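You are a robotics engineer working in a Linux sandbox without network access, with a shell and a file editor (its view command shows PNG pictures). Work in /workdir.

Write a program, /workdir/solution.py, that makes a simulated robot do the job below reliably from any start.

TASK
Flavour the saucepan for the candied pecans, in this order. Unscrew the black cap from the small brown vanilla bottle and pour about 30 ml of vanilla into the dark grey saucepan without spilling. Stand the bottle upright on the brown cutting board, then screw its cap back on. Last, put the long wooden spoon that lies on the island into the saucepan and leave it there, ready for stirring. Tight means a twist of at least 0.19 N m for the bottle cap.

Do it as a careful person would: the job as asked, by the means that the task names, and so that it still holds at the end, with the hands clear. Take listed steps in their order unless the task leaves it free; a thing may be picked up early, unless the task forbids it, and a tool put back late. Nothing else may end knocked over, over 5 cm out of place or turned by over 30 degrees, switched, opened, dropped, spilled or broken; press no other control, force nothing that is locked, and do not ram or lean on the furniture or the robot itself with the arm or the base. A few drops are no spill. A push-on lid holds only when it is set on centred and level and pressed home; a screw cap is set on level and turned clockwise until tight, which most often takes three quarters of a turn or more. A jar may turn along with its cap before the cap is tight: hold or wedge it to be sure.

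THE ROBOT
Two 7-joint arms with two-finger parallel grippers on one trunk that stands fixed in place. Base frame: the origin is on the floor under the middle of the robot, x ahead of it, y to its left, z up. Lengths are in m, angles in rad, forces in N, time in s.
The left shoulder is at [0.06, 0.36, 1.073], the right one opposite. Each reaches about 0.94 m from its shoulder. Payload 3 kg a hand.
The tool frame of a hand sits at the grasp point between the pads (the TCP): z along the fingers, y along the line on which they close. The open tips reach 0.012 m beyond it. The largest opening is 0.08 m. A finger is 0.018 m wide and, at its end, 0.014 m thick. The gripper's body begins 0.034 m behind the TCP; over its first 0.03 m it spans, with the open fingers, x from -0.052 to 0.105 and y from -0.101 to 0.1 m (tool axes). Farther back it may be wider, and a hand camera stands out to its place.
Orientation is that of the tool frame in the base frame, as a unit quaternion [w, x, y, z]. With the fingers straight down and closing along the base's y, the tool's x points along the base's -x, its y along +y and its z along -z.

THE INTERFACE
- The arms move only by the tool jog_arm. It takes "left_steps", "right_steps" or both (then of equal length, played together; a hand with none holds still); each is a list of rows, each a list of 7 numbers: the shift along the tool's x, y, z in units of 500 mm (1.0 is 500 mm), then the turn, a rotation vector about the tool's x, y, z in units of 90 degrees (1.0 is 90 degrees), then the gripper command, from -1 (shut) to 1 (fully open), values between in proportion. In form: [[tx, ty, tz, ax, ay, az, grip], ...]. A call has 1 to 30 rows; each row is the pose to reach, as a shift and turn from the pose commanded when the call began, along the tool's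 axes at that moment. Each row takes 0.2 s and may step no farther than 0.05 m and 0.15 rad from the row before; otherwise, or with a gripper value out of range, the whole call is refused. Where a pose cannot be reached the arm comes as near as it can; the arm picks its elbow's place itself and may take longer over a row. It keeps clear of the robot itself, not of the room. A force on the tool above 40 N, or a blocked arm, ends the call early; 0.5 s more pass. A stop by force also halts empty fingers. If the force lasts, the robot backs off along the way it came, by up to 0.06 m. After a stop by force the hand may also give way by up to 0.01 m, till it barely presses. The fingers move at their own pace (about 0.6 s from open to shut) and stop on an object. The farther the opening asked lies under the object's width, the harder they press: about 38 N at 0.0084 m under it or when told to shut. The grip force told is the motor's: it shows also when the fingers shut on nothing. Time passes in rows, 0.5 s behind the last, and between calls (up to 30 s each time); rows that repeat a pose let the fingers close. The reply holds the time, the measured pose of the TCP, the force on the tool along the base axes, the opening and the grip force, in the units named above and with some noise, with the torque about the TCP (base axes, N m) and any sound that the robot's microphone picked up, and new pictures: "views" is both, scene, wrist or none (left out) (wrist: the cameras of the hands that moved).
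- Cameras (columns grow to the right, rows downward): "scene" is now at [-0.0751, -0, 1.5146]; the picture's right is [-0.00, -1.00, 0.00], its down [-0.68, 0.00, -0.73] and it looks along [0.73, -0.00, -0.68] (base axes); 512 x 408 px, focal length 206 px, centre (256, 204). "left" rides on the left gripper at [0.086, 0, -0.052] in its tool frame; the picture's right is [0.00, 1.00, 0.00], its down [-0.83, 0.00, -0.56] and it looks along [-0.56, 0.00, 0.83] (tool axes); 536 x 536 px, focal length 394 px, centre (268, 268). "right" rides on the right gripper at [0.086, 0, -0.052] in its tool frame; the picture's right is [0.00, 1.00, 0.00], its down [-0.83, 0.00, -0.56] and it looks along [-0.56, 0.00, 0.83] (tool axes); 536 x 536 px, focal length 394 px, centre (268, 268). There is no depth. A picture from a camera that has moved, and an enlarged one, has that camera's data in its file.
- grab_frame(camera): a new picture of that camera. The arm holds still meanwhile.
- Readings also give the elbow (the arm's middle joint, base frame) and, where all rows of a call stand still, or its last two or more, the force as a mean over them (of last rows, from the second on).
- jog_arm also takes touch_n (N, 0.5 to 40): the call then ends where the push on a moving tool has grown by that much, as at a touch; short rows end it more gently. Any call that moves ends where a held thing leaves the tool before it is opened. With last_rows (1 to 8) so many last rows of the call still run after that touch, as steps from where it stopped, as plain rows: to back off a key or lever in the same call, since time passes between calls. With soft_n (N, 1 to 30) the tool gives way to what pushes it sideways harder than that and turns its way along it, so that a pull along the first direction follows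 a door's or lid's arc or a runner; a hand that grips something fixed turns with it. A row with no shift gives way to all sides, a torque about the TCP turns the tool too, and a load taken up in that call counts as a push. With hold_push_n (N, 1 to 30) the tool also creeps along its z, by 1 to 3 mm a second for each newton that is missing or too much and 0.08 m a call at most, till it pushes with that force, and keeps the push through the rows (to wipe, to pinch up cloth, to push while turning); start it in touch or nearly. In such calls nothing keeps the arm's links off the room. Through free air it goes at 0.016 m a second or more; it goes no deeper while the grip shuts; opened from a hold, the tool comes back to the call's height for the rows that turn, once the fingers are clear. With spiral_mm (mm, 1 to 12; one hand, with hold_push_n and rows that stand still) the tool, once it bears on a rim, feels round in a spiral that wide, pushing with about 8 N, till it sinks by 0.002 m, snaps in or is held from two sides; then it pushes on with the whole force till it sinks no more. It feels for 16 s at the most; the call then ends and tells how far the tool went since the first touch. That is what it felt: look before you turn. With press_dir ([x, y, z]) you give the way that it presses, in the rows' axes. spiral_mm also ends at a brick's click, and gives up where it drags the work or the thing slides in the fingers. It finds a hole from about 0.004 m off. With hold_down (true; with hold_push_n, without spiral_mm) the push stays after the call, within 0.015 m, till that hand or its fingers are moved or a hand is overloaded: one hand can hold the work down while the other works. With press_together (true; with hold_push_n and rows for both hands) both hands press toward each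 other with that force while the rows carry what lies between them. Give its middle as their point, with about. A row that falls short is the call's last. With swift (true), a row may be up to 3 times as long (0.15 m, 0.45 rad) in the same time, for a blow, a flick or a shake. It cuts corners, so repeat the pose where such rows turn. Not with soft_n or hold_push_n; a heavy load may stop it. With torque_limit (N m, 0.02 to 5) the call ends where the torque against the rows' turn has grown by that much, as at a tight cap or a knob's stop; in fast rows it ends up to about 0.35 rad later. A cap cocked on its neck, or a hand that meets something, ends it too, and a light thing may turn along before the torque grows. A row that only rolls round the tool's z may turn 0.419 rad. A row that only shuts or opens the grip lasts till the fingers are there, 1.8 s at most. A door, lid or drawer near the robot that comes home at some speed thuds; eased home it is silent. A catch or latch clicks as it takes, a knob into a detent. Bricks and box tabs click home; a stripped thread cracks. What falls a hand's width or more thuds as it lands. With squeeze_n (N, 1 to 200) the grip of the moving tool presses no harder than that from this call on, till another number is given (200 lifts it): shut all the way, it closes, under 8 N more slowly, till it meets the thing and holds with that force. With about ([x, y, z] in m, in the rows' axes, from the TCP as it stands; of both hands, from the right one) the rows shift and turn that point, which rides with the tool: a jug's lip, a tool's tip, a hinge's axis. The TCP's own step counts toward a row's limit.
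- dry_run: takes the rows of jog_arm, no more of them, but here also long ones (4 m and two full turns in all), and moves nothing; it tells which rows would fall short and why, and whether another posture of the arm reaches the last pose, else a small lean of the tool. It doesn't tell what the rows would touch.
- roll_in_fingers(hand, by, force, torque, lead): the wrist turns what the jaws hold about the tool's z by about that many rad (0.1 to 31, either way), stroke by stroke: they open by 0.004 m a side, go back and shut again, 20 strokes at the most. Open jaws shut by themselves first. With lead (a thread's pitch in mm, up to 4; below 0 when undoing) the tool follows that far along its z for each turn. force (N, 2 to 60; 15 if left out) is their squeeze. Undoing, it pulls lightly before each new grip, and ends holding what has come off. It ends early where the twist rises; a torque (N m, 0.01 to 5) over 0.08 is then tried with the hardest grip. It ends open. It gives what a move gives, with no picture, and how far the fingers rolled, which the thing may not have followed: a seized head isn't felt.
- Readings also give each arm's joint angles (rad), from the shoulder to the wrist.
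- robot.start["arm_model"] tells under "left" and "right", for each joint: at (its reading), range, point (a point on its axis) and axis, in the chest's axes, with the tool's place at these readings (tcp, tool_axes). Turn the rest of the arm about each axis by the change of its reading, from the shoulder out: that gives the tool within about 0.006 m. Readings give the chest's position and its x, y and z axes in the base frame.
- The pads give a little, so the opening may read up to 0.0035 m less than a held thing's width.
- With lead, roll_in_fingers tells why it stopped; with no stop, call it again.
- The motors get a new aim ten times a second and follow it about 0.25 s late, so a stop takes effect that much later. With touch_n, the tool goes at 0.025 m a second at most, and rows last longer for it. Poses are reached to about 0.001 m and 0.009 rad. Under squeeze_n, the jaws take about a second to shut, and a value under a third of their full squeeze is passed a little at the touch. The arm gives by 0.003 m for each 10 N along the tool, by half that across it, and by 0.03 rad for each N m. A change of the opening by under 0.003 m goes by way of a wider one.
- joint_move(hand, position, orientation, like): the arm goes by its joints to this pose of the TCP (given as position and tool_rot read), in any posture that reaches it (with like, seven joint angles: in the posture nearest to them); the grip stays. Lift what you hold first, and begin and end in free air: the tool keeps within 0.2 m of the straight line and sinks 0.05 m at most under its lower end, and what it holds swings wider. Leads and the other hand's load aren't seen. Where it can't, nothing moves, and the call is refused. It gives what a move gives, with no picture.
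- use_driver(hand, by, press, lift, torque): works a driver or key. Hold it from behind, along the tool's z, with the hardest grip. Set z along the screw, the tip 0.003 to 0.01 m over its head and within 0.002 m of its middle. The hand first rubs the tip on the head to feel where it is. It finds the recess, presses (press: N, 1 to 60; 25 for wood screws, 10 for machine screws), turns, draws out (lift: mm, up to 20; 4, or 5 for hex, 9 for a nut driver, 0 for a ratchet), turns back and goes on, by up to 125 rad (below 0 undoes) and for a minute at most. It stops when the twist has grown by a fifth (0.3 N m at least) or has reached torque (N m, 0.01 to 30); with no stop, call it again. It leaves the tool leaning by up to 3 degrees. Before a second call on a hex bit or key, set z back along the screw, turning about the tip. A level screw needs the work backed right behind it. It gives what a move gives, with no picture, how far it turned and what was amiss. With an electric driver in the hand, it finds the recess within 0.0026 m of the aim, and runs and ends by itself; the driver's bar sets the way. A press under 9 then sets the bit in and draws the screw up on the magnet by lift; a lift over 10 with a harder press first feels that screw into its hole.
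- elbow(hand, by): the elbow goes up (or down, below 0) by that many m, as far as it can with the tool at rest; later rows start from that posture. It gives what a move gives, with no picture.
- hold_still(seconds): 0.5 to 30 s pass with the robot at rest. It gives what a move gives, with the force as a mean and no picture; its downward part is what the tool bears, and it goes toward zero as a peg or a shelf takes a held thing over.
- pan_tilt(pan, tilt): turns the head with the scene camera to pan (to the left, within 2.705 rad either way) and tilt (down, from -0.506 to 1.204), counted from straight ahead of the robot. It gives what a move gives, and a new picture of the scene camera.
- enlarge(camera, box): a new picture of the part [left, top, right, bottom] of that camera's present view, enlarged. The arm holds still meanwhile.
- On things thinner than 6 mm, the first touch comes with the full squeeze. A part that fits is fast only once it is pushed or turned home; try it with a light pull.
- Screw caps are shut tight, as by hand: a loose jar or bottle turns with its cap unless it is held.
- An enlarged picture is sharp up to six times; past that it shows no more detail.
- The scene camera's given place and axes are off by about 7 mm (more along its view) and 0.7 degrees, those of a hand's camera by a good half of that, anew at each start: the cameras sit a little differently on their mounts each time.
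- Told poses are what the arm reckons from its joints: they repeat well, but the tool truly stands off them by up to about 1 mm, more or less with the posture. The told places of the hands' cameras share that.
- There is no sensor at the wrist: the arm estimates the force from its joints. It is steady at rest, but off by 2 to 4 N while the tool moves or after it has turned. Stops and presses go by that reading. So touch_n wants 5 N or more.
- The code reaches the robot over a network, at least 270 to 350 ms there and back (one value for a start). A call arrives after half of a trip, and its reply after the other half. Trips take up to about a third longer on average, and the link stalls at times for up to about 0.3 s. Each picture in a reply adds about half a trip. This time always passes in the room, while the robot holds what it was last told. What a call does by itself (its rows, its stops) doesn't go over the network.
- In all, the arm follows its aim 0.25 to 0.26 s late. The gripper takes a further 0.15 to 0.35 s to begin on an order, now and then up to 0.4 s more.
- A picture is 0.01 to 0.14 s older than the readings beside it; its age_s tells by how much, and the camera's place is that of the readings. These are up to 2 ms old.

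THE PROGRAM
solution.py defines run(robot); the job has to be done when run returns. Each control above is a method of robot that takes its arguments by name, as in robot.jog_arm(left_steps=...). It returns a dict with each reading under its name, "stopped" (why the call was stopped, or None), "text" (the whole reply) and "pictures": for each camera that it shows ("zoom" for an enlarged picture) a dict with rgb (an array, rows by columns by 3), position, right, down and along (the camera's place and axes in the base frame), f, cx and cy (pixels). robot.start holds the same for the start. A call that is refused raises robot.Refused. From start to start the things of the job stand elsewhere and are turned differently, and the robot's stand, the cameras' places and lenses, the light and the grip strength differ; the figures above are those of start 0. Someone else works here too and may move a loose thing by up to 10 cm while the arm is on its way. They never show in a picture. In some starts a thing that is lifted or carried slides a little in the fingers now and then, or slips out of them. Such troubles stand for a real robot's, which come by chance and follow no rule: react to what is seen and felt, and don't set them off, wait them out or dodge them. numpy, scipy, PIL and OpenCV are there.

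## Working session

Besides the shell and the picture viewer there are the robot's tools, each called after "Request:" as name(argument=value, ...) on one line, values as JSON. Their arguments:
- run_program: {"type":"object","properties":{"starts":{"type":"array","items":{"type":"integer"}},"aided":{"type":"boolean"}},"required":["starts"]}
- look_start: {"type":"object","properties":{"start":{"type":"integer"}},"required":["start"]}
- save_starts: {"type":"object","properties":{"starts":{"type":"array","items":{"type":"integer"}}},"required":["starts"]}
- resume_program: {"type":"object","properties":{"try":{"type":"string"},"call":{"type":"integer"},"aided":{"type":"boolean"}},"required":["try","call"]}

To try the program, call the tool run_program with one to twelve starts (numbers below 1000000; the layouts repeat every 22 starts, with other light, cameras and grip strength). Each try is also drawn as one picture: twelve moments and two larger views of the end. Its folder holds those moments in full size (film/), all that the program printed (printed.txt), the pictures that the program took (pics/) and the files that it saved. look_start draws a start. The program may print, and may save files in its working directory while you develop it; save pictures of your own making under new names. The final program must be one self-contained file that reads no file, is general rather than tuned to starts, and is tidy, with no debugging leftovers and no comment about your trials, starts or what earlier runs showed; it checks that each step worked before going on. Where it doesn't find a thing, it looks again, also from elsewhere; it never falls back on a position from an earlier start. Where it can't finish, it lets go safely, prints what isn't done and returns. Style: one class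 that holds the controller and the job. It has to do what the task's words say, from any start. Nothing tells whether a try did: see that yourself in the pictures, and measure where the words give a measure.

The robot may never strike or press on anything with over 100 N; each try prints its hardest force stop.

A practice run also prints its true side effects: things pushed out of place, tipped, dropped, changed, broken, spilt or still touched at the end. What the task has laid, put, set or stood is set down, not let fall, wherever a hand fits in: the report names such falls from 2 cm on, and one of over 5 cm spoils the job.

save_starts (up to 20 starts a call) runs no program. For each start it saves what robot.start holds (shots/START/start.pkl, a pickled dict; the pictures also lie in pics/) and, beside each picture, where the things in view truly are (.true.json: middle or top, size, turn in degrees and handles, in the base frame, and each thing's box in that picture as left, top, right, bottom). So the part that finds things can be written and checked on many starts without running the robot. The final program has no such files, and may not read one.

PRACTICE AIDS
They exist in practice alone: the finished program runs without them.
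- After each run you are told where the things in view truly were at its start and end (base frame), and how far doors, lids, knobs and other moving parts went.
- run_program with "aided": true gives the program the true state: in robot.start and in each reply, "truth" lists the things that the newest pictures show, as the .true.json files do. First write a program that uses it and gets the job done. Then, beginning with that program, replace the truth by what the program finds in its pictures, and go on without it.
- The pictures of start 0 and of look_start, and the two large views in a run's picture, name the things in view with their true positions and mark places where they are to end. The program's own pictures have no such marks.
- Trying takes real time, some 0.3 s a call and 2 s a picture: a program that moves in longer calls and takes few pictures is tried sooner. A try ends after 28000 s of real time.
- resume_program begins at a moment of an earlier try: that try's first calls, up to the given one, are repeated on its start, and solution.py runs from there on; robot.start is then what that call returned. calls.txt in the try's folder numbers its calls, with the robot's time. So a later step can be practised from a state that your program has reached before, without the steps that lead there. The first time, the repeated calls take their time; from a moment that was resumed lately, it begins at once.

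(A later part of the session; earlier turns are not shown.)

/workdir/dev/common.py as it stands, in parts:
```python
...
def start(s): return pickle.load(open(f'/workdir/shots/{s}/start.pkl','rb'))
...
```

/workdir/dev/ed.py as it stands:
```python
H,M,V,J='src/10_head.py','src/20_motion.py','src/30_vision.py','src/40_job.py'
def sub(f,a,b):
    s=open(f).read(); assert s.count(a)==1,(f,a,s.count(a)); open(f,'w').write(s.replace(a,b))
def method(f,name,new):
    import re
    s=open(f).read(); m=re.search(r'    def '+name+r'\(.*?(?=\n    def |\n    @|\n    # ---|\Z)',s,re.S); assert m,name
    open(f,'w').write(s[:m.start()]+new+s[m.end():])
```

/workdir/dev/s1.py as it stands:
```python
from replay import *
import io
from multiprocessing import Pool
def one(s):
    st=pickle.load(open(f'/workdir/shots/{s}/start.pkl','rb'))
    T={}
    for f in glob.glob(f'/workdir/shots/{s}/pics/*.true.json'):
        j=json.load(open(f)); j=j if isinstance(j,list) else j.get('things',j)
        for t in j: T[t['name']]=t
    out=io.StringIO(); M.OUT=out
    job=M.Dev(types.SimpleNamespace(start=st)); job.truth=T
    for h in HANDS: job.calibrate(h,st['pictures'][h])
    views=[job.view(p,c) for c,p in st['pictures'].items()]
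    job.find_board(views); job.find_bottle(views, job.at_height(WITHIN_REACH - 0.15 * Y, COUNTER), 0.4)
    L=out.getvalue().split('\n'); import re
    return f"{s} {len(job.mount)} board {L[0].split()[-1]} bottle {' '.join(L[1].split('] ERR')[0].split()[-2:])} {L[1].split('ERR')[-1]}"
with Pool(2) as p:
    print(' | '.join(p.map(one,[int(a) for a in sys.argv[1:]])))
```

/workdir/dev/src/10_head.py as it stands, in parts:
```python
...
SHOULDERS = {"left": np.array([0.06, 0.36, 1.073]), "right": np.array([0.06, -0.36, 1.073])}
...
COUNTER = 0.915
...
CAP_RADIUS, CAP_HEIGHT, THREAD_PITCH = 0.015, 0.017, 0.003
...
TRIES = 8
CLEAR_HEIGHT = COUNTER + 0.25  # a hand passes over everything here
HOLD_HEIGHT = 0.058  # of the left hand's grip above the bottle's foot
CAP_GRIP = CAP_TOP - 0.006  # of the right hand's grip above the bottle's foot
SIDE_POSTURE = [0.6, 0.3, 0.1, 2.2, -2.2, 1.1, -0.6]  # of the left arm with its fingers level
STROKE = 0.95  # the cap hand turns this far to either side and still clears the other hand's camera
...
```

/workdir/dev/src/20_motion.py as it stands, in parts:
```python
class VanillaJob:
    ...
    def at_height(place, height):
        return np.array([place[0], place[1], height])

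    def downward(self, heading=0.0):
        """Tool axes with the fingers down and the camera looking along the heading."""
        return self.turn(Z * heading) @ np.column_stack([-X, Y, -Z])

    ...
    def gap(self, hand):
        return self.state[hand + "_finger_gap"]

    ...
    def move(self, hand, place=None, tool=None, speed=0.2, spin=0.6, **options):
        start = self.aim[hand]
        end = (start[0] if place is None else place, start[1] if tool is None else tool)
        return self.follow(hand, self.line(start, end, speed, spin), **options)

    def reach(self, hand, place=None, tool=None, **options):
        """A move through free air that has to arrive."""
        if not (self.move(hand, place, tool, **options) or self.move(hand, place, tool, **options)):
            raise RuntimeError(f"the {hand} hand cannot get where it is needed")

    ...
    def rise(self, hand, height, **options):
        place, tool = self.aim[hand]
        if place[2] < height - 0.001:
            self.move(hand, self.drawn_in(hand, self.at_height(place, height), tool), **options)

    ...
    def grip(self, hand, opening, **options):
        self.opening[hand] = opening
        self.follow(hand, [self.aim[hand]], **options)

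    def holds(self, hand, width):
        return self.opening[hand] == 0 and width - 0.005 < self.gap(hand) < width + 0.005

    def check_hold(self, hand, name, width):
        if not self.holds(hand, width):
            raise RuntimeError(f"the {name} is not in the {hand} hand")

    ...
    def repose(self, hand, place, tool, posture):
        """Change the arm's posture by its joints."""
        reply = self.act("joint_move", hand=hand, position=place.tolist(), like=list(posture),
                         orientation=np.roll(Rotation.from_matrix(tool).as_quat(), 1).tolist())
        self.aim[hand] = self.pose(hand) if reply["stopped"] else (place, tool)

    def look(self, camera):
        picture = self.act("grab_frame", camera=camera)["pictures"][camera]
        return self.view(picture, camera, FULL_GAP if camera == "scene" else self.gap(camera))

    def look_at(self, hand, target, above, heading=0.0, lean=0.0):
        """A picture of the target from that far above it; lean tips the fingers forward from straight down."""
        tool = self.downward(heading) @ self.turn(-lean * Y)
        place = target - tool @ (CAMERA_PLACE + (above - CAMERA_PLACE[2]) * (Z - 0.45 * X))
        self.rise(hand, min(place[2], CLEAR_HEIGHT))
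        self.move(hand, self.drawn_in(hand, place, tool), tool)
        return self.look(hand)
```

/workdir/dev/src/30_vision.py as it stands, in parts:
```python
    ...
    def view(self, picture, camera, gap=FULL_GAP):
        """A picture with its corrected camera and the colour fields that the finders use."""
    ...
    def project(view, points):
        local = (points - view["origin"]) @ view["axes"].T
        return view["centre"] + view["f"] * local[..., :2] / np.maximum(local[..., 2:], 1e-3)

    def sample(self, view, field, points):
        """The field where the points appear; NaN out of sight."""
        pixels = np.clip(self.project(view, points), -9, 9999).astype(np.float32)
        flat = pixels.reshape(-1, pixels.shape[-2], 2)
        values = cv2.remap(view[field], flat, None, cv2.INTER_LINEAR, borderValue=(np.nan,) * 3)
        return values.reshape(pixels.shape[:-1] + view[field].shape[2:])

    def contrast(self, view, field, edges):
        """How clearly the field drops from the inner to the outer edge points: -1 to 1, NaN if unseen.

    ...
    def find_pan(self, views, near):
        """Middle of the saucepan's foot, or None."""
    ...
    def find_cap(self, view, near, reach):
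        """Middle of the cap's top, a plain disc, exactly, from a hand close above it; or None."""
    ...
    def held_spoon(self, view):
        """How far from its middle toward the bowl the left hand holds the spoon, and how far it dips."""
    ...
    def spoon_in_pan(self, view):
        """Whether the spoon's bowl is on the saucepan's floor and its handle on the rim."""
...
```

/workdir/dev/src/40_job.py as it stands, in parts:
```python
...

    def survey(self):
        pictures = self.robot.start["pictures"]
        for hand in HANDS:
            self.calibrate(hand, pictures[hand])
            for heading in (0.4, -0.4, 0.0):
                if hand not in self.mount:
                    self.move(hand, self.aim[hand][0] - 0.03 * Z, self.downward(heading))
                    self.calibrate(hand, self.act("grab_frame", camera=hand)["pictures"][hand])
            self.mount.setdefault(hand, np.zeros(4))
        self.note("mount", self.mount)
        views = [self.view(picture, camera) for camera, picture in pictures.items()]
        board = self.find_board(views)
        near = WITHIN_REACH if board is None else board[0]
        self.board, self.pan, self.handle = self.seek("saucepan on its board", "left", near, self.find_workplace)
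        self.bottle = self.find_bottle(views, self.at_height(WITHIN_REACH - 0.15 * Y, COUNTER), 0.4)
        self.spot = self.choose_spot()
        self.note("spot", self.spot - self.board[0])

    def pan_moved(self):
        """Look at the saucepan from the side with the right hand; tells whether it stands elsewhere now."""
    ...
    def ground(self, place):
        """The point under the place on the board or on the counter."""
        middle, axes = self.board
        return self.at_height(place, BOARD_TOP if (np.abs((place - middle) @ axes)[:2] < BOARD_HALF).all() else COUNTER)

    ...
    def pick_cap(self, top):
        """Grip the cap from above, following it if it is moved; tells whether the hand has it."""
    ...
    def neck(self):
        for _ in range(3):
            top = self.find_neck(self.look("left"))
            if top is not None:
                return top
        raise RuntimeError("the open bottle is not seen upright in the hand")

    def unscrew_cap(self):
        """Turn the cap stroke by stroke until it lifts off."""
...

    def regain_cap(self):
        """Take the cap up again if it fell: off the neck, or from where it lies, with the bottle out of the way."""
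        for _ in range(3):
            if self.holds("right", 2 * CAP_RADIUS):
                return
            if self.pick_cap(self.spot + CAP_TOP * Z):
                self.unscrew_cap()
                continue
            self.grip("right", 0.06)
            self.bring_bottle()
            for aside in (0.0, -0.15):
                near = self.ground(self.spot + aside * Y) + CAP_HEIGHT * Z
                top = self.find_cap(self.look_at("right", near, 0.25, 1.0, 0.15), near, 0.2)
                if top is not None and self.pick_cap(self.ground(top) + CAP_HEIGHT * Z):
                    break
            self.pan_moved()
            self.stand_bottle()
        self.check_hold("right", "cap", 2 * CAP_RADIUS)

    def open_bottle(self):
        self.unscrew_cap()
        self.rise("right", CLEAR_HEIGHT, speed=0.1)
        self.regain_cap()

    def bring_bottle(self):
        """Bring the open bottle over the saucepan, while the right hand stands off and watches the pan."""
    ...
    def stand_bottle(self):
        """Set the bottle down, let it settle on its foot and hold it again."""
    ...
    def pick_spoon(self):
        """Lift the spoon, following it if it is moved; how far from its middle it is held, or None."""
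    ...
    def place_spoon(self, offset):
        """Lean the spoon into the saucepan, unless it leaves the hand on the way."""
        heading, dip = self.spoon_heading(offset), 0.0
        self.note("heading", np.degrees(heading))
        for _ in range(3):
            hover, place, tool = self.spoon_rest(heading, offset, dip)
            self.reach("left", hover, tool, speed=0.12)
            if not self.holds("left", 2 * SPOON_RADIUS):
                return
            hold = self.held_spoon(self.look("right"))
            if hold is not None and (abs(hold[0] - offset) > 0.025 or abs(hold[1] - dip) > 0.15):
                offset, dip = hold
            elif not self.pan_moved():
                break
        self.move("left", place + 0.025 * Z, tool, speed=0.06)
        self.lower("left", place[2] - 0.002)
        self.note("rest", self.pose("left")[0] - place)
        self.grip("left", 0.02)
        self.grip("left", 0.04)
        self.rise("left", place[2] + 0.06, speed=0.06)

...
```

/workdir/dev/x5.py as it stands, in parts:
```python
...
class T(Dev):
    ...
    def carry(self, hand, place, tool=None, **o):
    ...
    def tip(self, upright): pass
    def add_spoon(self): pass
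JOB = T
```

```bash
cd /workdir/dev && cat > /tmp/e.py <<'EOF'
from ed import *
sub(V,'''        pixels = np.clip(self.project(view, points), -9, 9999).astype(np.float32)
        flat = pixels.reshape(-1, pixels.shape[-2], 2)
        values = cv2.remap(view[field], flat, None, cv2.INTER_LINEAR, borderValue=(np.nan,) * 3)
        return values.reshape(pixels.shape[:-1] + view[field].shape[2:])
''','''        pixels = np.clip(self.project(view, points), -9, 9999).astype(np.float32)
        count, channels = pixels.size // 2, view[field].shape[2:]
        side = int(np.sqrt(count)) + 1
        values = cv2.remap(view[field], np.resize(pixels, (side, side, 2)), None, cv2.INTER_LINEAR,
                           borderValue=(np.nan,) * 3)
        return values.reshape((-1,) + channels)[:count].reshape(pixels.shape[:-1] + channels)
''')
sub(H,'''CLEAR_HEIGHT = COUNTER + 0.25  # a hand passes over everything here
''','''CLEAR_HEIGHT = COUNTER + 0.25  # a hand passes over everything here
RIGHT_REST = SHOULDERS["right"] + [0.4, 0.0, 0.25]  # out of the left arm's way
''')
sub(J,'''    def survey(self):
        pictures = self.robot.start["pictures"]
''','''    def rest_right(self):
        self.rise("right", CLEAR_HEIGHT)
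        self.reach("right", RIGHT_REST, self.downward())

    def survey(self):
        pictures = self.robot.start["pictures"]
        self.rest_right()
''')
method(J,'regain_cap','''    def regain_cap(self):
        """Take the cap up again if it fell: off the neck, or from where it lies, with the bottle out of the way."""
        for _ in range(3):
            if self.holds("right", 2 * CAP_RADIUS):
                return
            self.grip("right", 0.06)
            self.reach("right", self.spot + (CAP_GRIP + 0.05) * Z, self.downward())
            self.reach("right", self.spot + CAP_GRIP * Z, speed=0.05)
            self.grip("right", 0)
            if self.gap("right") > 2 * CAP_RADIUS - 0.003:
                self.unscrew_cap()
                continue
            self.grip("right", 0.06)
            self.bring_bottle()
            for aside in (0.0, -0.15):
                near = self.ground(self.spot + aside * Y) + CAP_HEIGHT * Z
                top = self.find_cap(self.look_at("right", near, 0.25, 1.0, 0.15), near, 0.2)
                if top is not None and self.pick_cap(self.ground(top) + CAP_HEIGHT * Z):
                    break
            self.rest_right()
            self.stand_bottle()
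        self.check_hold("right", "cap", 2 * CAP_RADIUS)
''')
sub(J,'''            hold = self.held_spoon(self.look("right"))
            if hold is not None and (abs(hold[0] - offset) > 0.025 or abs(hold[1] - dip) > 0.15):
                offset, dip = hold
            elif not self.pan_moved():
                break
''','''            moved = self.pan_moved()
            hold = self.held_spoon(self.look("right"))
            if hold is not None and (abs(hold[0] - offset) > 0.025 or abs(hold[1] - dip) > 0.15):
                offset, dip = hold
            elif not moved:
                break
''')
EOF
PYTHONPATH=. python3 /tmp/e.py; ./ev 022_start0 100 142 | cut -c1-200
```

```text
[100] t=223.4 grab_frame {camera: left}
      true: bottle [0.724,-0.079,0.988] y-180 t0 | pan [0.798,0.039,0.988] y-80 t0 | spoon [0.6,0.139,0.921] y-85 t0 | cap [0.724,-0.079,1.05] y-124 t0
   # spoon [0.6007 0.1368 0.921 ] -85.5179 0.8977 ERR [ 0.7 -2.2  0. ]
   # offset -0.065 0.0142
[101] t=226.3 jog_arm {left_steps: 8} p=[0.5956,0.2014,0.9509] gap=0.0345 F=[-1.9,0.9,-3.7] Tz=-0.16
[102] t=226.3 grab_frame {camera: left}
      true: bottle [0.724,-0.079,0.988] y-180 t0 | pan [0.798,0.039,0.988] y-80 t0 | spoon [0.609,0.11,0.921] y-85 t0 | cap [0.724,-0.079,1.05] y-124 t0
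   # spoon [0.606  0.1081 0.921 ] 0.6681 0.798 ERR [-3.  -1.9  0. ]
[103] t=227.8 jog_arm {left_steps: 1} p=[0.5956,0.2014,0.9512] gap=0.0345 F=[-1.7,1.2,-3.6] Tz=-0.12
[104] t=230.2 jog_arm {left_steps: 8} p=[0.5952,0.2015,1.1655] gap=0.0345 F=[-1.5,0.6,-3.2] Tz=-0.32
[105] t=234.0 jog_arm {left_steps: 15} p=[0.4981,0.0516,1.293] gap=0.0345 F=[-4.8,0.9,-4.3] Tz=-0.37
[106] t=234.0 grab_frame {camera: left}
      true: bottle [0.724,-0.079,0.988] y-180 t0 | pan [0.798,0.039,0.988] y-80 t0 | spoon [0.609,0.11,0.921] y-85 t0 | cap [0.724,-0.079,1.05] y-124 t0
   # spoon [0.612  0.1079 0.921 ] -85.0739 0.8631 ERR [ 3.  -2.1  0. ]
[107] t=238.5 jog_arm {left_steps: 15} p=[0.6037,0.2076,1.121] gap=0.0345 F=[-3.2,1.3,-1.4] Tz=-0.25
[108] t=238.5 grab_frame {camera: left}
      true: bottle [0.724,-0.079,0.988] y-180 t0 | pan [0.798,0.039,0.988] y-80 t0 | spoon [0.609,0.11,0.921] y-85 t0 | cap [0.724,-0.079,1.05] y-124 t0
   # spoon [0.6085 0.1073 0.921 ] -85.0271 0.9117 ERR [-0.5 -2.7  0. ]
[109] t=240.9 jog_arm {left_steps: 5} p=[0.5994,0.2074,1.0111] gap=0.0345 F=[-2.5,1.0,-0.4] Tz=-0.18
[110] t=240.9 grab_frame {camera: left}
      true: bottle [0.724,-0.079,0.988] y-180 t0 | pan [0.798,0.039,0.988] y-80 t0 | spoon [0.609,0.11,0.921] y-85 t0 | cap [0.724,-0.079,1.05] y-124 t0
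   # spoon [0.6091 0.1092 0.921 ] -85.0693 0.873 ERR [ 0.1 -0.8  0. ]
   # offset -0.1 0.0152
[111] t=243.9 jog_arm {left_steps: 8} p=[0.6002,0.2088,0.9505] gap=0.0345 F=[-2.8,1.8,-1.8] Tz=-0.04
[112] t=243.9 grab_frame {camera: left}
      true: bottle [0.724,-0.079,0.988] y-180 t0 | pan [0.798,0.039,0.988] y-80 t0 | spoon [0.609,0.11,0.921] y-85 t0 | cap [0.724,-0.079,1.05] y-124 t0
   # spoon [0.6093 0.1072 0.921 ] 0.9675 0.9675 ERR [ 0.3 -2.8  0. ]
[113] t=247.9 jog_arm {left_steps: 14,touch_n: 7} p=[0.601,0.2089,0.9273] gap=0.0347 F=[-1.3,0.5,4.8] Tz=-0.02
[114] t=248.9 jog_arm {left_steps: 1} p=[0.601,0.2089,0.9282] gap=0.0345 F=[0.3,-0.2,-1.6] Tz=0.02
[115] t=250.4 jog_arm {left_steps: 1} p=[0.601,0.2089,0.9284] gap=0.0107 F=[-0.4,-0.2,-1.4] Tz=-0.06
[116] t=253.0 jog_arm {left_steps: 12} p=[0.6005,0.2097,1.0377] gap=0.0 F=[-0.6,0.7,1.4] Tz=-0.25 stopped in row 10 (left hand): the held thing left the tool; 
[117] t=254.4 jog_arm {left_steps: 1} p=[0.6,0.2095,1.0381] gap=0.035 F=[-0.8,0.0,1.4] Tz=-0.09
[118] t=256.4 jog_arm {left_steps: 6} p=[0.5997,0.2096,1.1651] gap=0.035 F=[0.6,-2.1,-0.5] Tz=-0.17
[119] t=260.2 jog_arm {left_steps: 15} p=[0.498,0.0506,1.2937] gap=0.035 F=[-0.9,-2.7,-0.4] Tz=-0.2
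[120] t=260.2 grab_frame {camera: left}
      true: bottle [0.724,-0.079,0.988] y-180 t0 | pan [0.798,0.039,0.988] y-80 t0 | spoon [0.607,0.116,0.921] y-84 t2 | cap [0.724,-0.079,1.05] y-124 t0
   # spoon [0.6104 0.1143 0.921 ] -83.9214 0.8949 ERR [ 3.4 -1.7  0. ]
[121] t=264.8 jog_arm {left_steps: 15} p=[0.6003,0.2038,1.1214] gap=0.035 F=[0.2,-1.1,-1.0] Tz=-0.01
[122] t=264.8 grab_frame {camera: left}
      true: bottle [0.724,-0.079,0.988] y-180 t0 | pan [0.798,0.039,0.988] y-80 t0 | spoon [0.607,0.116,0.921] y-84 t2 | cap [0.724,-0.079,1.05] y-124 t0
   # spoon [0.6069 0.1137 0.921 ] -83.9498 0.8858 ERR [-0.1 -2.3  0. ]
[123] t=267.2 jog_arm {left_steps: 5} p=[0.5974,0.2029,1.011] gap=0.035 F=[-0.4,-0.7,-0.1] Tz=-0.04
[124] t=267.2 grab_frame {camera: left}
      true: bottle [0.724,-0.079,0.988] y-180 t0 | pan [0.798,0.039,0.988] y-80 t0 | spoon [0.607,0.116,0.921] y-84 t2 | cap [0.724,-0.079,1.05] y-124 t0
   # spoon [0.6075 0.1146 0.921 ] -83.9403 0.8768 ERR [ 0.5 -1.4  0. ]
   # offset -0.09 0.0152
[125] t=270.2 jog_arm {left_steps: 8} p=[0.5976,0.2038,0.9508] gap=0.035 F=[-1.9,-2.4,0.5] Tz=-0.13
[126] t=270.2 grab_frame {camera: left}
      true: bottle [0.724,-0.079,0.988] y-180 t0 | pan [0.798,0.039,0.988] y-80 t0 | spoon [0.607,0.116,0.921] y-84 t2 | cap [0.724,-0.079,1.05] y-124 t0
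   # spoon [0.6067 0.1125 0.921 ] 0.9641 0.9641 ERR [-0.3 -3.5  0. ]
[127] t=274.2 jog_arm {left_steps: 14,touch_n: 7} p=[0.5982,0.204,0.9274] gap=0.0352 F=[-0.2,0.8,6.1] Tz=0.12
[128] t=275.2 jog_arm {left_steps: 1} p=[0.5981,0.2038,0.9281] gap=0.035 F=[0.7,0.4,-0.8] Tz=0.12
[129] t=276.6 jog_arm {left_steps: 1} p=[0.5982,0.2038,0.9282] gap=0.0107 F=[0.8,0.5,-1.0] Tz=0.22
[130] t=279.8 jog_arm {left_steps: 12} p=[0.5976,0.2041,1.0826] gap=0.0107 F=[1.8,1.1,-2.9] Tz=0.1
[131] t=279.8 dry_run {left_steps: 2} every row is in reach
   # heading -90.0
[132] t=283.1 jog_arm {left_steps: 11} p=[0.7619,0.2657,1.171] gap=0.0107 F=[1.3,1.0,-1.6] Tz=0.12
[133] t=283.1 grab_frame {camera: right}
      true: bottle [0.724,-0.079,0.988] y-180 t0 | pan [0.798,0.039,0.988] y-80 t0 | spoon [0.762,0.192,1.122] y-90 t29 | cap [0.724,-0.079,1.05] y-124 t0
   # spoon [0.7618 0.1917 1.1207] [-0.089] [0.02] 0.787 ERR [-0.2 -0.3 -1.3]
[134] t=284.8 jog_arm {right_steps: 1} p=[0.6265,-0.1262,1.304] gap=0.0456 F=[0.8,-0.1,-0.8] Tz=-0.22
[135] t=284.8 grab_frame {camera: right}
      true: bottle [0.724,-0.079,0.988] y-180 t0 | pan [0.798,0.039,0.988] y-80 t0 | spoon [0.762,0.192,1.122] y-90 t29 | cap [0.724,-0.079,1.05] y-124 t0
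   # pan [0.7793 0.1235 0.921 ] [0.2691 0.3008 0.4399 0.6464] 0.6305 ERR [-3.3 -2.6]
[136] t=288.2 jog_arm {left_steps: 11} p=[0.7856,0.2585,1.0758] gap=0.0107 F=[0.6,2.2,-1.5] Tz=0.02
[137] t=291.8 jog_arm {left_steps: 14,touch_n: 7} p=[0.7858,0.2581,1.0487] gap=0.0107 F=[-0.1,-0.2,0.4] Tz=-0.07
   # rest [-0.     -0.0003 -0.0021]
[138] t=293.2 jog_arm {left_steps: 1} p=[0.7857,0.2581,1.0489] gap=0.0197 F=[-0.3,-0.2,1.0] Tz=0.0
[139] t=294.6 jog_arm {left_steps: 1} p=[0.7857,0.2581,1.0489] gap=0.0397 F=[-0.4,-0.1,0.9] Tz=0.02
[140] t=296.8 jog_arm {left_steps: 7} p=[0.7855,0.2341,1.0929] gap=0.0397 F=[0.4,-0.7,0.2] Tz=0.04
[141] t=300.8 jog_arm {left_steps: 16} p=[0.585,0.2031,1.285] gap=0.0397 F=[-0.8,-1.1,-0.5] Tz=-0.1
[142] t=300.8 grab_frame {camera: right}
      true: bottle [0.724,-0.079,0.988] y-180 t0 | pan [0.798,0.039,0.988] y-80 t0 | spoon [0.785,0.181,0.995] y-90 t29 | cap [0.724,-0.079,1.05] y-124 t0
   # spoon [0.7818 0.1817 0.9987] 0.7627 ERR [-3.2  0.7  3.7]
```

```bash
cd /workdir/dev && cat > /tmp/e.py <<'EOF'
from ed import *
method(J,'pan_moved','''    def watch_pan(self, heading=1.0):
        """A picture of the saucepan from the right hand, which stays clear of the left one."""
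        return self.look_at("right", self.pan + 0.06 * Z, 0.42, heading, 0.45)

    def pan_moved(self):
        """Find the saucepan again; tells whether it stands elsewhere now."""
        for heading in (1.0, 1.4, 0.8):
            seen = self.find_pan([self.watch_pan(heading)], self.pan)
            if seen is not None:
                break
        else:
            raise RuntimeError("the saucepan is nowhere to be seen")
        moved = np.linalg.norm(seen - self.pan) > 0.01
        if moved:
            self.pan = seen
        return moved
''')
method(J,'add_spoon','''    def add_spoon(self):
        self.pan_moved()
        self.rest_right()
        aside = self.at_height(self.pan - 0.2 * X + 0.08 * Y, CLEAR_HEIGHT + 0.12)
        self.repose("left", aside, self.downward(), self.robot.start["left_joint angles"])
        for _ in range(TRIES):
            offset = self.pick_spoon()
            if offset is not None:
                self.place_spoon(offset)
                self.move("left", aside, self.downward())
                if self.spoon_in_pan(self.watch_pan()) or self.spoon_in_pan(self.look("left")):
                    return
                self.rest_right()
            self.grip("left", 0.035)
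        raise RuntimeError("the spoon does not stay in the hand")
''')
EOF
PYTHONPATH=. python3 /tmp/e.py; python3 s1.py 0 1 2; ./build x5.py
```

```text
0 2 board 0.7425 bottle 0.388 0.549  [-7.  0.  0.] | 1 2 board 0.7957 bottle 0.3183 0.6614  [ 2. -2.  0.] | 2 2 board 0.7761 bottle 0.2815 0.8124  [-1. -1.  0.]
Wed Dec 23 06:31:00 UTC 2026
```

Request:
run_program(starts=[23,24,26,29,30], aided=true)

```text
start 23: the program ran to its end; ended at 118 s after 50 calls; force stops 0; side effects: none; picture: runs/028_start23/film.png
truly, at the start (base frame, m): vanilla bottle middle [0.733, -0.29, 0.982], turned 4.0 degrees; saucepan middle [0.748, 0.139, 0.988], turned -80.0 degrees; cutting board top [0.772, 0.156, 0.921], turned 90.0 degrees; wooden spoon middle [0.538, 0.113, 0.921], turned -81.0 degrees; bottle cap middle [0.733, -0.29, 1.044], turned 4.0 degrees; bag of pecans middle [0.61, -0.365, 0.97]
truly, at the end (base frame, m): vanilla bottle middle [0.675, 0.029, 0.988], turned 6.0 degrees; saucepan middle [0.748, 0.139, 0.988], turned -80.0 degrees; cutting board top [0.772, 0.156, 0.921], turned 90.0 degrees; wooden spoon middle [0.538, 0.113, 0.921], turned -81.0 degrees; bottle cap middle [0.675, 0.029, 1.053], turned -57.0 degrees; cutting board middle [0.772, 0.156, 0.918], turned 89.0 degrees; patterned bowl middle [0.896, 0.089, 0.946], turned 100.0 degrees; teaspoon middle [0.895, 0.135, 0.956], turned -77.0 degrees; sugar spoon middle [0.856, -0.185, 0.962], turned -88.0 degrees; small green bowl middle [0.856, -0.213, 0.949], turned 90.0 degrees; island top drawer middle [0.704, -0.07, 0.752], slid to 0.0 (shut 0.0, open 0.39)
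truly, parts that move: island top drawer slides from 0 (shut) to 390 (open) mm: 0 at the start, 0 to 0 on the way, 0 at the end
Stopped: row 3 steps farther than a row can; nothing moved. Not done: unscrewing the cap, pouring the vanilla, standing the bottle on the board, screwing the cap on, putting the spoon into the saucepan.

start 24: the program ran to its end; ended at 223 s after 87 calls; force stops 0; side effects: none; picture: runs/028_start24/film.png
truly, at the start (base frame, m): vanilla bottle middle [0.637, -0.217, 0.982], turned 120.0 degrees; saucepan middle [0.748, 0.139, 0.988], turned -80.0 degrees; cutting board top [0.772, 0.156, 0.921], turned 90.0 degrees; wooden spoon middle [0.55, 0.18, 0.921], turned 90.0 degrees; bottle cap middle [0.637, -0.217, 1.044], turned 120.0 degrees; bag of pecans middle [0.61, -0.365, 0.97]
truly, at the end (base frame, m): vanilla bottle middle [0.672, 0.026, 0.988], turned 142.0 degrees; saucepan middle [0.748, 0.139, 0.988], turned -80.0 degrees; cutting board top [0.772, 0.156, 0.921], turned 90.0 degrees; wooden spoon middle [0.55, 0.18, 0.921], turned 90.0 degrees; bottle cap middle [0.672, 0.026, 1.05], turned -149.0 degrees; cutting board middle [0.772, 0.156, 0.918], turned 89.0 degrees; patterned bowl middle [0.896, 0.089, 0.946], turned 100.0 degrees; teaspoon middle [0.895, 0.136, 0.956], turned -77.0 degrees; sugar spoon middle [0.856, -0.184, 0.962], turned -88.0 degrees; small green bowl middle [0.856, -0.212, 0.949], turned 90.0 degrees
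truly, parts that move: island top drawer slides from 0 (shut) to 390 (open) mm: 0 at the start, 0 to 0 on the way, 0 at the end

start 26: the program ran to its end; ended at 248 s after 102 calls; force stops 0; side effects: none; picture: runs/028_start26/film.png
truly, at the start (base frame, m): vanilla bottle middle [0.598, -0.192, 0.982], turned 84.0 degrees; saucepan middle [0.748, 0.139, 0.988], turned -80.0 degrees; cutting board top [0.772, 0.156, 0.921], turned 90.0 degrees; wooden spoon middle [0.546, 0.205, 0.921], turned -78.0 degrees; bottle cap middle [0.598, -0.192, 1.044], turned 84.0 degrees; bag of pecans middle [0.61, -0.365, 0.97]
truly, at the end (base frame, m): vanilla bottle middle [0.665, 0.026, 0.988], turned 79.0 degrees; saucepan middle [0.748, 0.139, 0.988], turned -80.0 degrees; cutting board top [0.772, 0.156, 0.921], turned 90.0 degrees; wooden spoon middle [0.546, 0.205, 0.921], turned -78.0 degrees; bottle cap middle [0.665, 0.026, 1.05], turned -168.0 degrees; cutting board middle [0.772, 0.156, 0.918], turned 89.0 degrees; patterned bowl middle [0.896, 0.089, 0.946], turned 100.0 degrees; teaspoon middle [0.895, 0.135, 0.956], turned -77.0 degrees; sugar spoon middle [0.856, -0.185, 0.962], turned -88.0 degrees; small green bowl middle [0.856, -0.213, 0.949], turned 90.0 degrees
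truly, parts that move: island top drawer slides from 0 (shut) to 390 (open) mm: 0 at the start, 0 to 0 on the way, 0 at the end

start 29: the program ran to its end; ended at 270 s after 132 calls; force stops 0; side effects: vanilla/cap tipped; picture: runs/028_start29/film.png
truly, at the start (base frame, m): vanilla bottle middle [0.747, -0.241, 0.982], turned 93.0 degrees; saucepan middle [0.798, 0.089, 0.988], turned -80.0 degrees; cutting board top [0.822, 0.106, 0.921], turned 90.0 degrees; wooden spoon middle [0.579, 0.048, 0.921], turned 90.0 degrees; bottle cap middle [0.747, -0.241, 1.044], turned 93.0 degrees
truly, at the end (base frame, m): vanilla bottle middle [0.724, -0.026, 0.988], turned 94.0 degrees; saucepan middle [0.798, 0.089, 0.988], turned -80.0 degrees; wooden spoon middle [0.579, 0.048, 0.921], turned 90.0 degrees; bottle cap middle [0.757, -0.189, 0.923], turned -129.0 degrees; cutting board middle [0.822, 0.106, 0.918], turned 89.0 degrees; patterned bowl middle [0.946, 0.039, 0.946], turned 100.0 degrees; teaspoon middle [0.945, 0.085, 0.956], turned -77.0 degrees; sugar spoon middle [0.906, -0.235, 0.962], turned -88.0 degrees; small green bowl middle [0.906, -0.263, 0.949], turned 90.0 degrees; bag of pecans middle [0.66, -0.415, 0.97]; island top drawer middle [0.754, -0.12, 0.752], slid to 0.0 (shut 0.0, open 0.39)
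truly, parts that move: island top drawer slides from 0 (shut) to 390 (open) mm: 0 at the start, 0 to 0 on the way, 0 at the end
Stopped: the cap is not in the right hand. Not done: screwing the cap on, putting the spoon into the saucepan.

start 30: the program ran to its end; ended at 131 s after 54 calls; force stops 0; side effects: none; picture: runs/028_start30/film.png
truly, at the start (base frame, m): vanilla bottle middle [0.698, -0.15, 0.982], turned 142.0 degrees; saucepan middle [0.798, 0.139, 0.988], turned -80.0 degrees; cutting board top [0.822, 0.156, 0.921], turned 90.0 degrees; wooden spoon middle [0.593, 0.223, 0.921], turned 88.0 degrees; bottle cap middle [0.698, -0.15, 1.044], turned 142.0 degrees
truly, at the end (base frame, m): vanilla bottle middle [0.716, 0.025, 0.988], turned 155.0 degrees; saucepan middle [0.798, 0.139, 0.988], turned -80.0 degrees; wooden spoon middle [0.593, 0.223, 0.921], turned 88.0 degrees; bottle cap middle [0.716, 0.025, 1.053], turned 92.0 degrees; cutting board middle [0.822, 0.156, 0.918], turned 89.0 degrees; patterned bowl middle [0.946, 0.089, 0.946], turned 100.0 degrees; teaspoon middle [0.945, 0.135, 0.956], turned -77.0 degrees; sugar spoon middle [0.906, -0.185, 0.962], turned -88.0 degrees; small green bowl middle [0.906, -0.213, 0.949], turned 90.0 degrees; island top drawer middle [0.754, -0.07, 0.752], slid to 0.0 (shut 0.0, open 0.39); bag of pecans middle [0.66, -0.365, 0.97]
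truly, parts that move: island top drawer slides from 0 (shut) to 390 (open) mm: 0 at the start, 0 to 0 on the way, 0 at the end
Stopped: the right hand cannot get where it is needed. Not done: unscrewing the cap, pouring the vanilla, standing the bottle on the board, screwing the cap on, putting the spoon into the saucepan.
```

```bash
cd /workdir/dev && ./ev 028_start23 36 46 | cut -c1-250; echo; ./ev 028_start30 36 50 | cut -c1-300; echo; ./ev 028_start29 54 76 | cut -c1-220;  ./ev 028_start24 36 44 | cut -c1-250; grep -h "cap \[" ../runs/028_start26/dev.txt | grep '#'
```

```text
[36] t=87.4 jog_arm {right_steps: 1} p=[0.673,0.0267,1.1651] gap=0.0605 F=[0.6,-0.2,1.2] Tz=0.01
[37] t=90.3 jog_arm {right_steps: 10} p=[0.6755,0.0282,1.1021] gap=0.0605 F=[-0.2,0.1,0.0] Tz=0.41
[38] t=92.8 jog_arm {right_steps: 8} p=[0.6757,0.0285,1.0514] gap=0.0605 F=[-2.0,-0.5,-1.1] Tz=0.46
[39] t=94.4 jog_arm {right_steps: 1} p=[0.6756,0.0288,1.0518] gap=0.0295 F=[-2.0,0.3,-1.2] Tz=0.43
[40] t=95.9 jog_arm {right_steps: 1} p=[0.6756,0.0287,1.0518] gap=0.0426 F=[-1.7,-0.2,-1.4] Tz=0.41
[41] t=97.8 jog_arm {right_steps: 5} p=[0.6755,0.029,1.0516] gap=0.0426 F=[-0.1,-0.9,-0.6] Tz=0.16
[42] t=99.8 jog_arm {right_steps: 1} p=[0.6753,0.0282,1.0517] gap=0.0293 F=[-0.1,-1.5,-0.9] Tz=0.17
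[43] t=103.8 jog_arm {right_steps: 16} p=[0.6755,0.034,1.0543] gap=0.0206 F=[5.0,16.1,4.7] Tz=-0.19
[44] t=107.0 jog_arm {right_steps: 1} p=[0.6748,0.0415,1.0558] gap=0.0421 F=[-0.4,0.6,0.4] Tz=0.11
[45] t=110.1 jog_arm {right_steps: 10} p=[0.6755,0.0286,1.1428] gap=0.0421 F=[-1.1,0.0,-2.0] Tz=0.09
[46] t=111.8 jog_arm {right_steps: 4} p=[0.6745,0.0285,1.1655] gap=0.0421 F=[0.9,0.4,-0.3] Tz=0.03

[36] t=91.6 jog_arm {right_steps: 4} p=[0.7031,0.0359,1.1046] gap=0.0414 F=[2.4,0.1,-3.0] Tz=-0.12
[37] t=93.6 jog_arm {right_steps: 1} p=[0.7031,0.0358,1.1045] gap=0.0 F=[2.2,1.1,-2.9] Tz=-0.12
[38] t=95.6 jog_arm {right_steps: 6} p=[0.6775,0.0205,1.1649] gap=0.0 F=[2.6,2.6,-2.0] Tz=-0.1
[39] t=97.1 jog_arm {right_steps: 1} p=[0.6774,0.0206,1.1648] gap=0.0594 F=[2.5,2.6,-1.3] Tz=-0.05
[40] t=100.1 jog_arm {right_steps: 10} p=[0.7025,0.0365,1.1019] gap=0.0594 F=[2.9,-0.3,1.0] Tz=-0.24
[41] t=102.5 jog_arm {right_steps: 8} p=[0.7025,0.036,1.0526] gap=0.0594 F=[4.7,1.7,0.9] Tz=-0.1
[42] t=104.7 jog_arm {right_steps: 1} p=[0.7025,0.0357,1.0526] gap=0.0295 F=[3.9,1.2,-0.1] Tz=-0.12
[43] t=106.5 jog_arm {right_steps: 1} p=[0.7025,0.0357,1.0525] gap=0.0418 F=[3.6,1.4,-0.1] Tz=-0.11
[44] t=108.4 jog_arm {right_steps: 5} p=[0.7029,0.0358,1.0523] gap=0.0418 F=[4.5,-0.1,0.7] Tz=-0.29
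[45] t=110.3 jog_arm {right_steps: 1} p=[0.7028,0.0356,1.0521] gap=0.0299 F=[4.9,-0.4,-0.4] Tz=-0.27
[46] t=114.9 jog_arm {right_steps: 16} p=[0.7008,0.0433,1.0548] gap=0.0 F=[3.2,4.1,-1.4] Tz=0.05 stopped in row 16 (right hand): the held thing left the tool; 
[47] t=116.3 jog_arm {right_steps: 1} p=[0.7012,0.0421,1.055] gap=0.0425 F=[0.8,2.6,-1.0] Tz=0.01
[48] t=118.9 jog_arm {right_steps: 8} p=[0.7088,0.0264,1.0558] gap=0.0421 F=[16.0,-13.9,3.4] Tz=0.03
[49] t=120.0 jog_arm {right_steps: 1} p=[0.7058,0.0315,1.0561] gap=0.0421 F=[20.7,-20.4,8.0] Tz=0.24
[50] t=123.0 jog_arm {right_steps: 10} p=[0.6958,0.0433,1.1402] gap=0.0425 F=[5.6,0.5,0.2] Tz=-0.34

[54] t=115.2 jog_arm {right_steps: 1} p=[0.7253,-0.0272,1.1104] gap=0.0 F=[0.2,-0.7,-1.6] Tz=-0.06
[55] t=116.8 jog_arm {right_steps: 1} p=[0.7253,-0.0272,1.1104] gap=0.0602 F=[0.0,-0.7,-1.8] Tz=-0.04
[56] t=119.6 jog_arm {right_steps: 10} p=[0.7243,-0.0271,1.102] gap=0.0602 F=[0.2,0.2,0.6] Tz=-0.15
[57] t=122.0 jog_arm {right_steps: 8} p=[0.7242,-0.0274,1.0523] gap=0.0602 F=[0.8,-1.0,1.8] Tz=-0.33
[58] t=123.5 jog_arm {right_steps: 1} p=[0.724,-0.0269,1.0524] gap=0.0252 F=[-0.5,0.4,1.1] Tz=-0.29
[59] t=124.9 jog_arm {right_steps: 1} p=[0.7244,-0.0277,1.0524] gap=0.06 F=[-0.7,-0.6,-1.1] Tz=-0.38
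[60] t=126.7 jog_arm {right_steps: 5} p=[0.7089,-0.0352,1.1652] gap=0.06 F=[-0.1,-0.4,-1.4] Tz=-0.25
[61] t=129.9 jog_arm {right_steps: 12} p=[0.6247,-0.0754,1.3043] gap=0.06 F=[1.4,-0.5,-1.4] Tz=-0.04
[62] t=129.9 grab_frame {camera: right}
      true: bottle [0.724,-0.026,0.988] y93 t0 | pan [0.798,0.089,0.988] y-80 t0 | spoon [0.579,0.048,0.921] y90 t0 | cap [0.757,-0.189,0.923] y-129 t180
   # pan [0.7844 0.1758 0.921 ] [0.2834 0.3558 0.7348 0.7459] 0.7639 ERR [ 1.7 -0.3]
[63] t=133.1 jog_arm {left_steps: 10} p=[0.7244,-0.0272,1.107] gap=0.0592 F=[1.1,0.2,-4.8] Tz=-0.11
[64] t=136.9 jog_arm {left_steps: 15} p=[0.7602,0.2203,1.1263] gap=0.0592 F=[1.9,-0.8,-4.7] Tz=0.09
[65] t=136.9 grab_frame {camera: left}
      true: bottle [0.759,0.221,1.136] y122 t0 | pan [0.798,0.089,0.988] y-80 t0 | spoon [0.579,0.048,0.921] y90 t0 | cap [0.757,-0.189,0.923] y-129 t180
   # neck [0.7605 0.2193 1.2021] 0.9295 [ 0.0008  0.0003 -0.0008] ERR [ 1.5 -1.7 -0.9]
[66] t=138.5 jog_arm {right_steps: 1} p=[0.6247,-0.0753,1.3043] gap=0.06 F=[0.7,-0.8,-0.1] Tz=0.06
[67] t=138.5 grab_frame {camera: right}
      true: bottle [0.759,0.221,1.136] y122 t0 | pan [0.798,0.089,0.988] y-80 t0 | spoon [0.579,0.048,0.921] y90 t0 | cap [0.757,-0.189,0.923] y-129 t180
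   # pan [0.7844 0.1758 0.921 ] [0.3444 0.5206 0.5937 0.5943] 0.5441 ERR [ 1.7 -0.3]
[68] t=141.0 jog_arm {right_steps: 6} p=[0.6781,-0.1005,1.1775] gap=0.06 F=[-1.1,-0.3,0.5] Tz=-0.11
[69] t=141.0 grab_frame {camera: right}
      true: bottle [0.759,0.221,1.136] y122 t0 | pan [0.798,0.089,0.988] y-80 t0 | spoon [0.579,0.048,0.921] y90 t0 | cap [0.757,-0.189,0.923] y-129 t180
   # cap [0.5828 0.1564 0.938 ] -0.0271 -0.0392 ERR [-174.2  345.4    6.5]
[70] t=143.9 jog_arm {right_steps: 6} p=[0.6772,-0.2503,1.1727] gap=0.06 F=[1.0,0.5,-1.2] Tz=-0.14
[71] t=143.9 grab_frame {camera: right}
      true: bottle [0.759,0.221,1.136] y122 t0 | pan [0.798,0.089,0.988] y-80 t0 | spoon [0.579,0.048,0.921] y90 t0 | cap [0.757,-0.189,0.923] y-129 t180
   # cap [ 0.876  -0.2549  0.932 ] 0.0401 0.0118 ERR [119.  -65.9   0.5]
[72] t=147.8 jog_arm {right_steps: 11} p=[0.4595,-0.3603,1.3237] gap=0.06 F=[0.6,-0.6,-1.5] Tz=-0.39
[73] t=152.2 jog_arm {left_steps: 18} p=[0.7246,-0.0279,1.1065] gap=0.0592 F=[0.9,-0.2,-1.4] Tz=-0.14
[74] t=154.8 jog_arm {left_steps: 9} p=[0.7242,-0.0277,1.0038] gap=0.0592 F=[0.4,0.3,-3.8] Tz=-0.03
[75] t=158.2 jog_arm {left_steps: 13,touch_n: 7} p=[0.7244,-0.0271,0.9787] gap=0.0592 F=[1.5,-1.8,-0.8] Tz=0.17
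[76] t=159.6 jog_arm {left_steps: 1} p=[0.7242,-0.027,0.9776] gap=0.0652 F=[3.2,-2.0,1.3] Tz=0.18
[36] t=85.2 jog_arm {right_steps: 6} p=[0.6719,0.0253,1.1647] gap=0.0 F=[0.6,-1.9,1.7] Tz=-0.3
[37] t=86.8 jog_arm {right_steps: 1} p=[0.6718,0.0253,1.1651] gap=0.0596 F=[0.1,-1.5,1.7] Tz=-0.13
[38] t=89.7 jog_arm {right_steps: 10} p=[0.6722,0.0256,1.1024] gap=0.0596 F=[-0.1,-3.7,1.5] Tz=0.15
[39] t=92.2 jog_arm {right_steps: 8} p=[0.6722,0.0256,1.0517] gap=0.0596 F=[-0.7,-3.7,-0.1] Tz=0.06
[40] t=94.2 jog_arm {right_steps: 1} p=[0.6726,0.0252,1.052] gap=0.0314 F=[-0.4,-4.6,0.8] Tz=0.0
[41] t=96.0 jog_arm {right_steps: 1} p=[0.6719,0.0255,1.0519] gap=0.0422 F=[-0.1,-4.1,0.9] Tz=-0.01
[42] t=97.9 jog_arm {right_steps: 5} p=[0.6721,0.0261,1.0522] gap=0.0422 F=[0.1,-6.5,0.6] Tz=-0.03
[43] t=99.9 jog_arm {right_steps: 1} p=[0.6719,0.0256,1.0521] gap=0.0296 F=[-0.4,-7.1,0.8] Tz=-0.11
[44] t=104.0 jog_arm {right_steps: 16} p=[0.6714,0.0272,1.0529] gap=0.0292 F=[0.5,4.1,2.9] Tz=-0.89
   # cap [ 0.5991 -0.1914  1.052 ] 0.9502 0.1865 ERR [ 1.1  0.6 -0.5]
   # cap [ 0.5992 -0.1915  1.052 ] 1.0112 0.1298 ERR [ 1.2  0.5 -0.5]
   # cap [ 0.6665 -0.0443  0.938 ] 0.5535 0.1194 ERR [ 1.5  1.7 -0.5]
   # cap [ 0.6666 -0.0455  0.938 ] 0.5067 0.1211 ERR [ 1.6  0.5 -0.5]
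   # cap [ 0.6662 -0.045   0.938 ] 0.4681 0.0596 ERR [ 1.2  1.  -0.5]
   # cap [0.6662 0.027  1.058 ] 0.7285 0.027 ERR [ 1.2  1.  -0.5]
```

```bash
cd /workdir/dev && cat > /tmp/e.py <<'EOF'
from ed import *
method(J,'unscrew_cap','''    def lift_cap(self, grasp, tool):
        """Pull lightly at the cap that is gripped in that pose; tells whether it came off the neck."""
        lifted = self.move("right", grasp + 0.016 * Z, tool, speed=0.016, touch_n=12)
        if not (lifted and self.holds("right", 2 * CAP_RADIUS)):
            self.move("right", grasp, tool, speed=0.016)
            return False
        self.havens["right"] = (self.ground(self.spot - 0.08 * X - 0.14 * Y) + 0.015 * Z, self.downward())
        if self.carry("right", grasp + 0.04 * Z, speed=0.1):
            self.cap_seat = grasp - self.neck()
        return True

    def unscrew_cap(self):
        """Turn the cap stroke by stroke until it lifts off."""
        grasp = self.spot + CAP_GRIP * Z
        for stroke in range(1, TRIES + 1):
            self.grip("right", 0.042)
            self.reach("right", grasp, self.downward(-STROKE), spin=0.7)
            self.grip("right", 0)
            self.check_hold("right", "cap", 2 * CAP_RADIUS)
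            turns = stroke * STROKE / np.pi
            grasp = self.spot + (CAP_GRIP + THREAD_PITCH * min(turns, 1)) * Z
            self.move("right", grasp, self.downward(STROKE), spin=0.7)
            if turns > 0.75 and self.lift_cap(grasp, self.downward(STROKE)):
                return
        raise RuntimeError("the cap does not come off")
''')
sub(J,'''            self.grip("right", 0.06)
            self.reach("right", self.spot + (CAP_GRIP + 0.05) * Z, self.downward())
            self.reach("right", self.spot + CAP_GRIP * Z, speed=0.05)
            self.grip("right", 0)
            if self.gap("right") > 2 * CAP_RADIUS - 0.003:
                self.unscrew_cap()
                continue
''','''            grasp, tool = self.spot + (CAP_GRIP + THREAD_PITCH) * Z, self.downward(STROKE)
            self.grip("right", 0.06)
            self.reach("right", grasp + 0.05 * Z, tool)
            self.reach("right", grasp, speed=0.05)
            self.grip("right", 0)
            if self.gap("right") > 2 * CAP_RADIUS - 0.003:
                if not self.lift_cap(grasp, tool):
                    self.unscrew_cap()
                continue
''')
EOF
PYTHONPATH=. python3 /tmp/e.py; ./build x5.py
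```

```text
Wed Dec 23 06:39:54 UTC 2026
```

Request:
run_program(starts=[23,24,30], aided=true)

```text
start 23: the program ran to its end; ended at 233 s after 95 calls; force stops 0; side effects: none; picture: runs/029_start23/film.png
truly, at the start (base frame, m): vanilla bottle middle [0.733, -0.29, 0.982], turned 4.0 degrees; saucepan middle [0.748, 0.139, 0.988], turned -80.0 degrees; cutting board top [0.772, 0.156, 0.921], turned 90.0 degrees; wooden spoon middle [0.538, 0.113, 0.921], turned -81.0 degrees; bottle cap middle [0.733, -0.29, 1.044], turned 4.0 degrees; bag of pecans middle [0.61, -0.365, 0.97]
truly, at the end (base frame, m): vanilla bottle middle [0.673, 0.029, 0.988], turned 0.0 degrees; saucepan middle [0.748, 0.139, 0.988], turned -80.0 degrees; cutting board top [0.772, 0.156, 0.921], turned 90.0 degrees; wooden spoon middle [0.538, 0.113, 0.921], turned -81.0 degrees; bottle cap middle [0.673, 0.029, 1.05], turned 62.0 degrees; cutting board middle [0.772, 0.156, 0.918], turned 89.0 degrees; patterned bowl middle [0.896, 0.089, 0.946], turned 100.0 degrees; teaspoon middle [0.895, 0.135, 0.956], turned -77.0 degrees; sugar spoon middle [0.856, -0.185, 0.962], turned -88.0 degrees; small green bowl middle [0.856, -0.213, 0.949], turned 90.0 degrees
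truly, parts that move: island top drawer slides from 0 (shut) to 390 (open) mm: 0 at the start, 0 to 0 on the way, 0 at the end

start 24: the program ran to its end; ended at 207 s after 77 calls; force stops 0; side effects: none; picture: runs/029_start24/film.png
truly, at the start (base frame, m): vanilla bottle middle [0.637, -0.217, 0.982], turned 120.0 degrees; saucepan middle [0.748, 0.139, 0.988], turned -80.0 degrees; cutting board top [0.772, 0.156, 0.921], turned 90.0 degrees; wooden spoon middle [0.55, 0.18, 0.921], turned 90.0 degrees; bottle cap middle [0.637, -0.217, 1.044], turned 120.0 degrees; bag of pecans middle [0.61, -0.365, 0.97]
truly, at the end (base frame, m): vanilla bottle middle [0.67, 0.026, 0.988], turned 122.0 degrees; saucepan middle [0.748, 0.139, 0.988], turned -80.0 degrees; cutting board top [0.772, 0.156, 0.921], turned 90.0 degrees; wooden spoon middle [0.55, 0.18, 0.921], turned 90.0 degrees; bottle cap middle [0.67, 0.026, 1.05], turned 65.0 degrees; cutting board middle [0.772, 0.156, 0.918], turned 89.0 degrees; patterned bowl middle [0.896, 0.089, 0.946], turned 100.0 degrees; teaspoon middle [0.895, 0.136, 0.956], turned -77.0 degrees; sugar spoon middle [0.856, -0.184, 0.962], turned -88.0 degrees; small green bowl middle [0.856, -0.212, 0.949], turned 90.0 degrees
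truly, parts that move: island top drawer slides from 0 (shut) to 390 (open) mm: 0 at the start, 0 to 0 on the way, 0 at the end

start 30: the program ran to its end; ended at 240 s after 97 calls; force stops 0; side effects: none; picture: runs/029_start30/film.png
truly, at the start (base frame, m): vanilla bottle middle [0.698, -0.15, 0.982], turned 142.0 degrees; saucepan middle [0.798, 0.139, 0.988], turned -80.0 degrees; cutting board top [0.822, 0.156, 0.921], turned 90.0 degrees; wooden spoon middle [0.593, 0.223, 0.921], turned 88.0 degrees; bottle cap middle [0.698, -0.15, 1.044], turned 142.0 degrees
truly, at the end (base frame, m): vanilla bottle middle [0.703, 0.017, 0.988], turned 146.0 degrees; saucepan middle [0.798, 0.139, 0.988], turned -80.0 degrees; cutting board top [0.822, 0.156, 0.921], turned 90.0 degrees; wooden spoon middle [0.593, 0.223, 0.921], turned 88.0 degrees; bottle cap middle [0.703, 0.017, 1.05], turned -160.0 degrees; cutting board middle [0.822, 0.156, 0.918], turned 89.0 degrees; patterned bowl middle [0.946, 0.089, 0.946], turned 100.0 degrees; teaspoon middle [0.945, 0.135, 0.956], turned -77.0 degrees; sugar spoon middle [0.906, -0.185, 0.962], turned -88.0 degrees; small green bowl middle [0.906, -0.213, 0.949], turned 90.0 degrees; island top drawer middle [0.754, -0.07, 0.752], slid to 0.0 (shut 0.0, open 0.39)
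truly, parts that move: island top drawer slides from 0 (shut) to 390 (open) mm: 0 at the start, 0 to 0 on the way, 0 at the end
```

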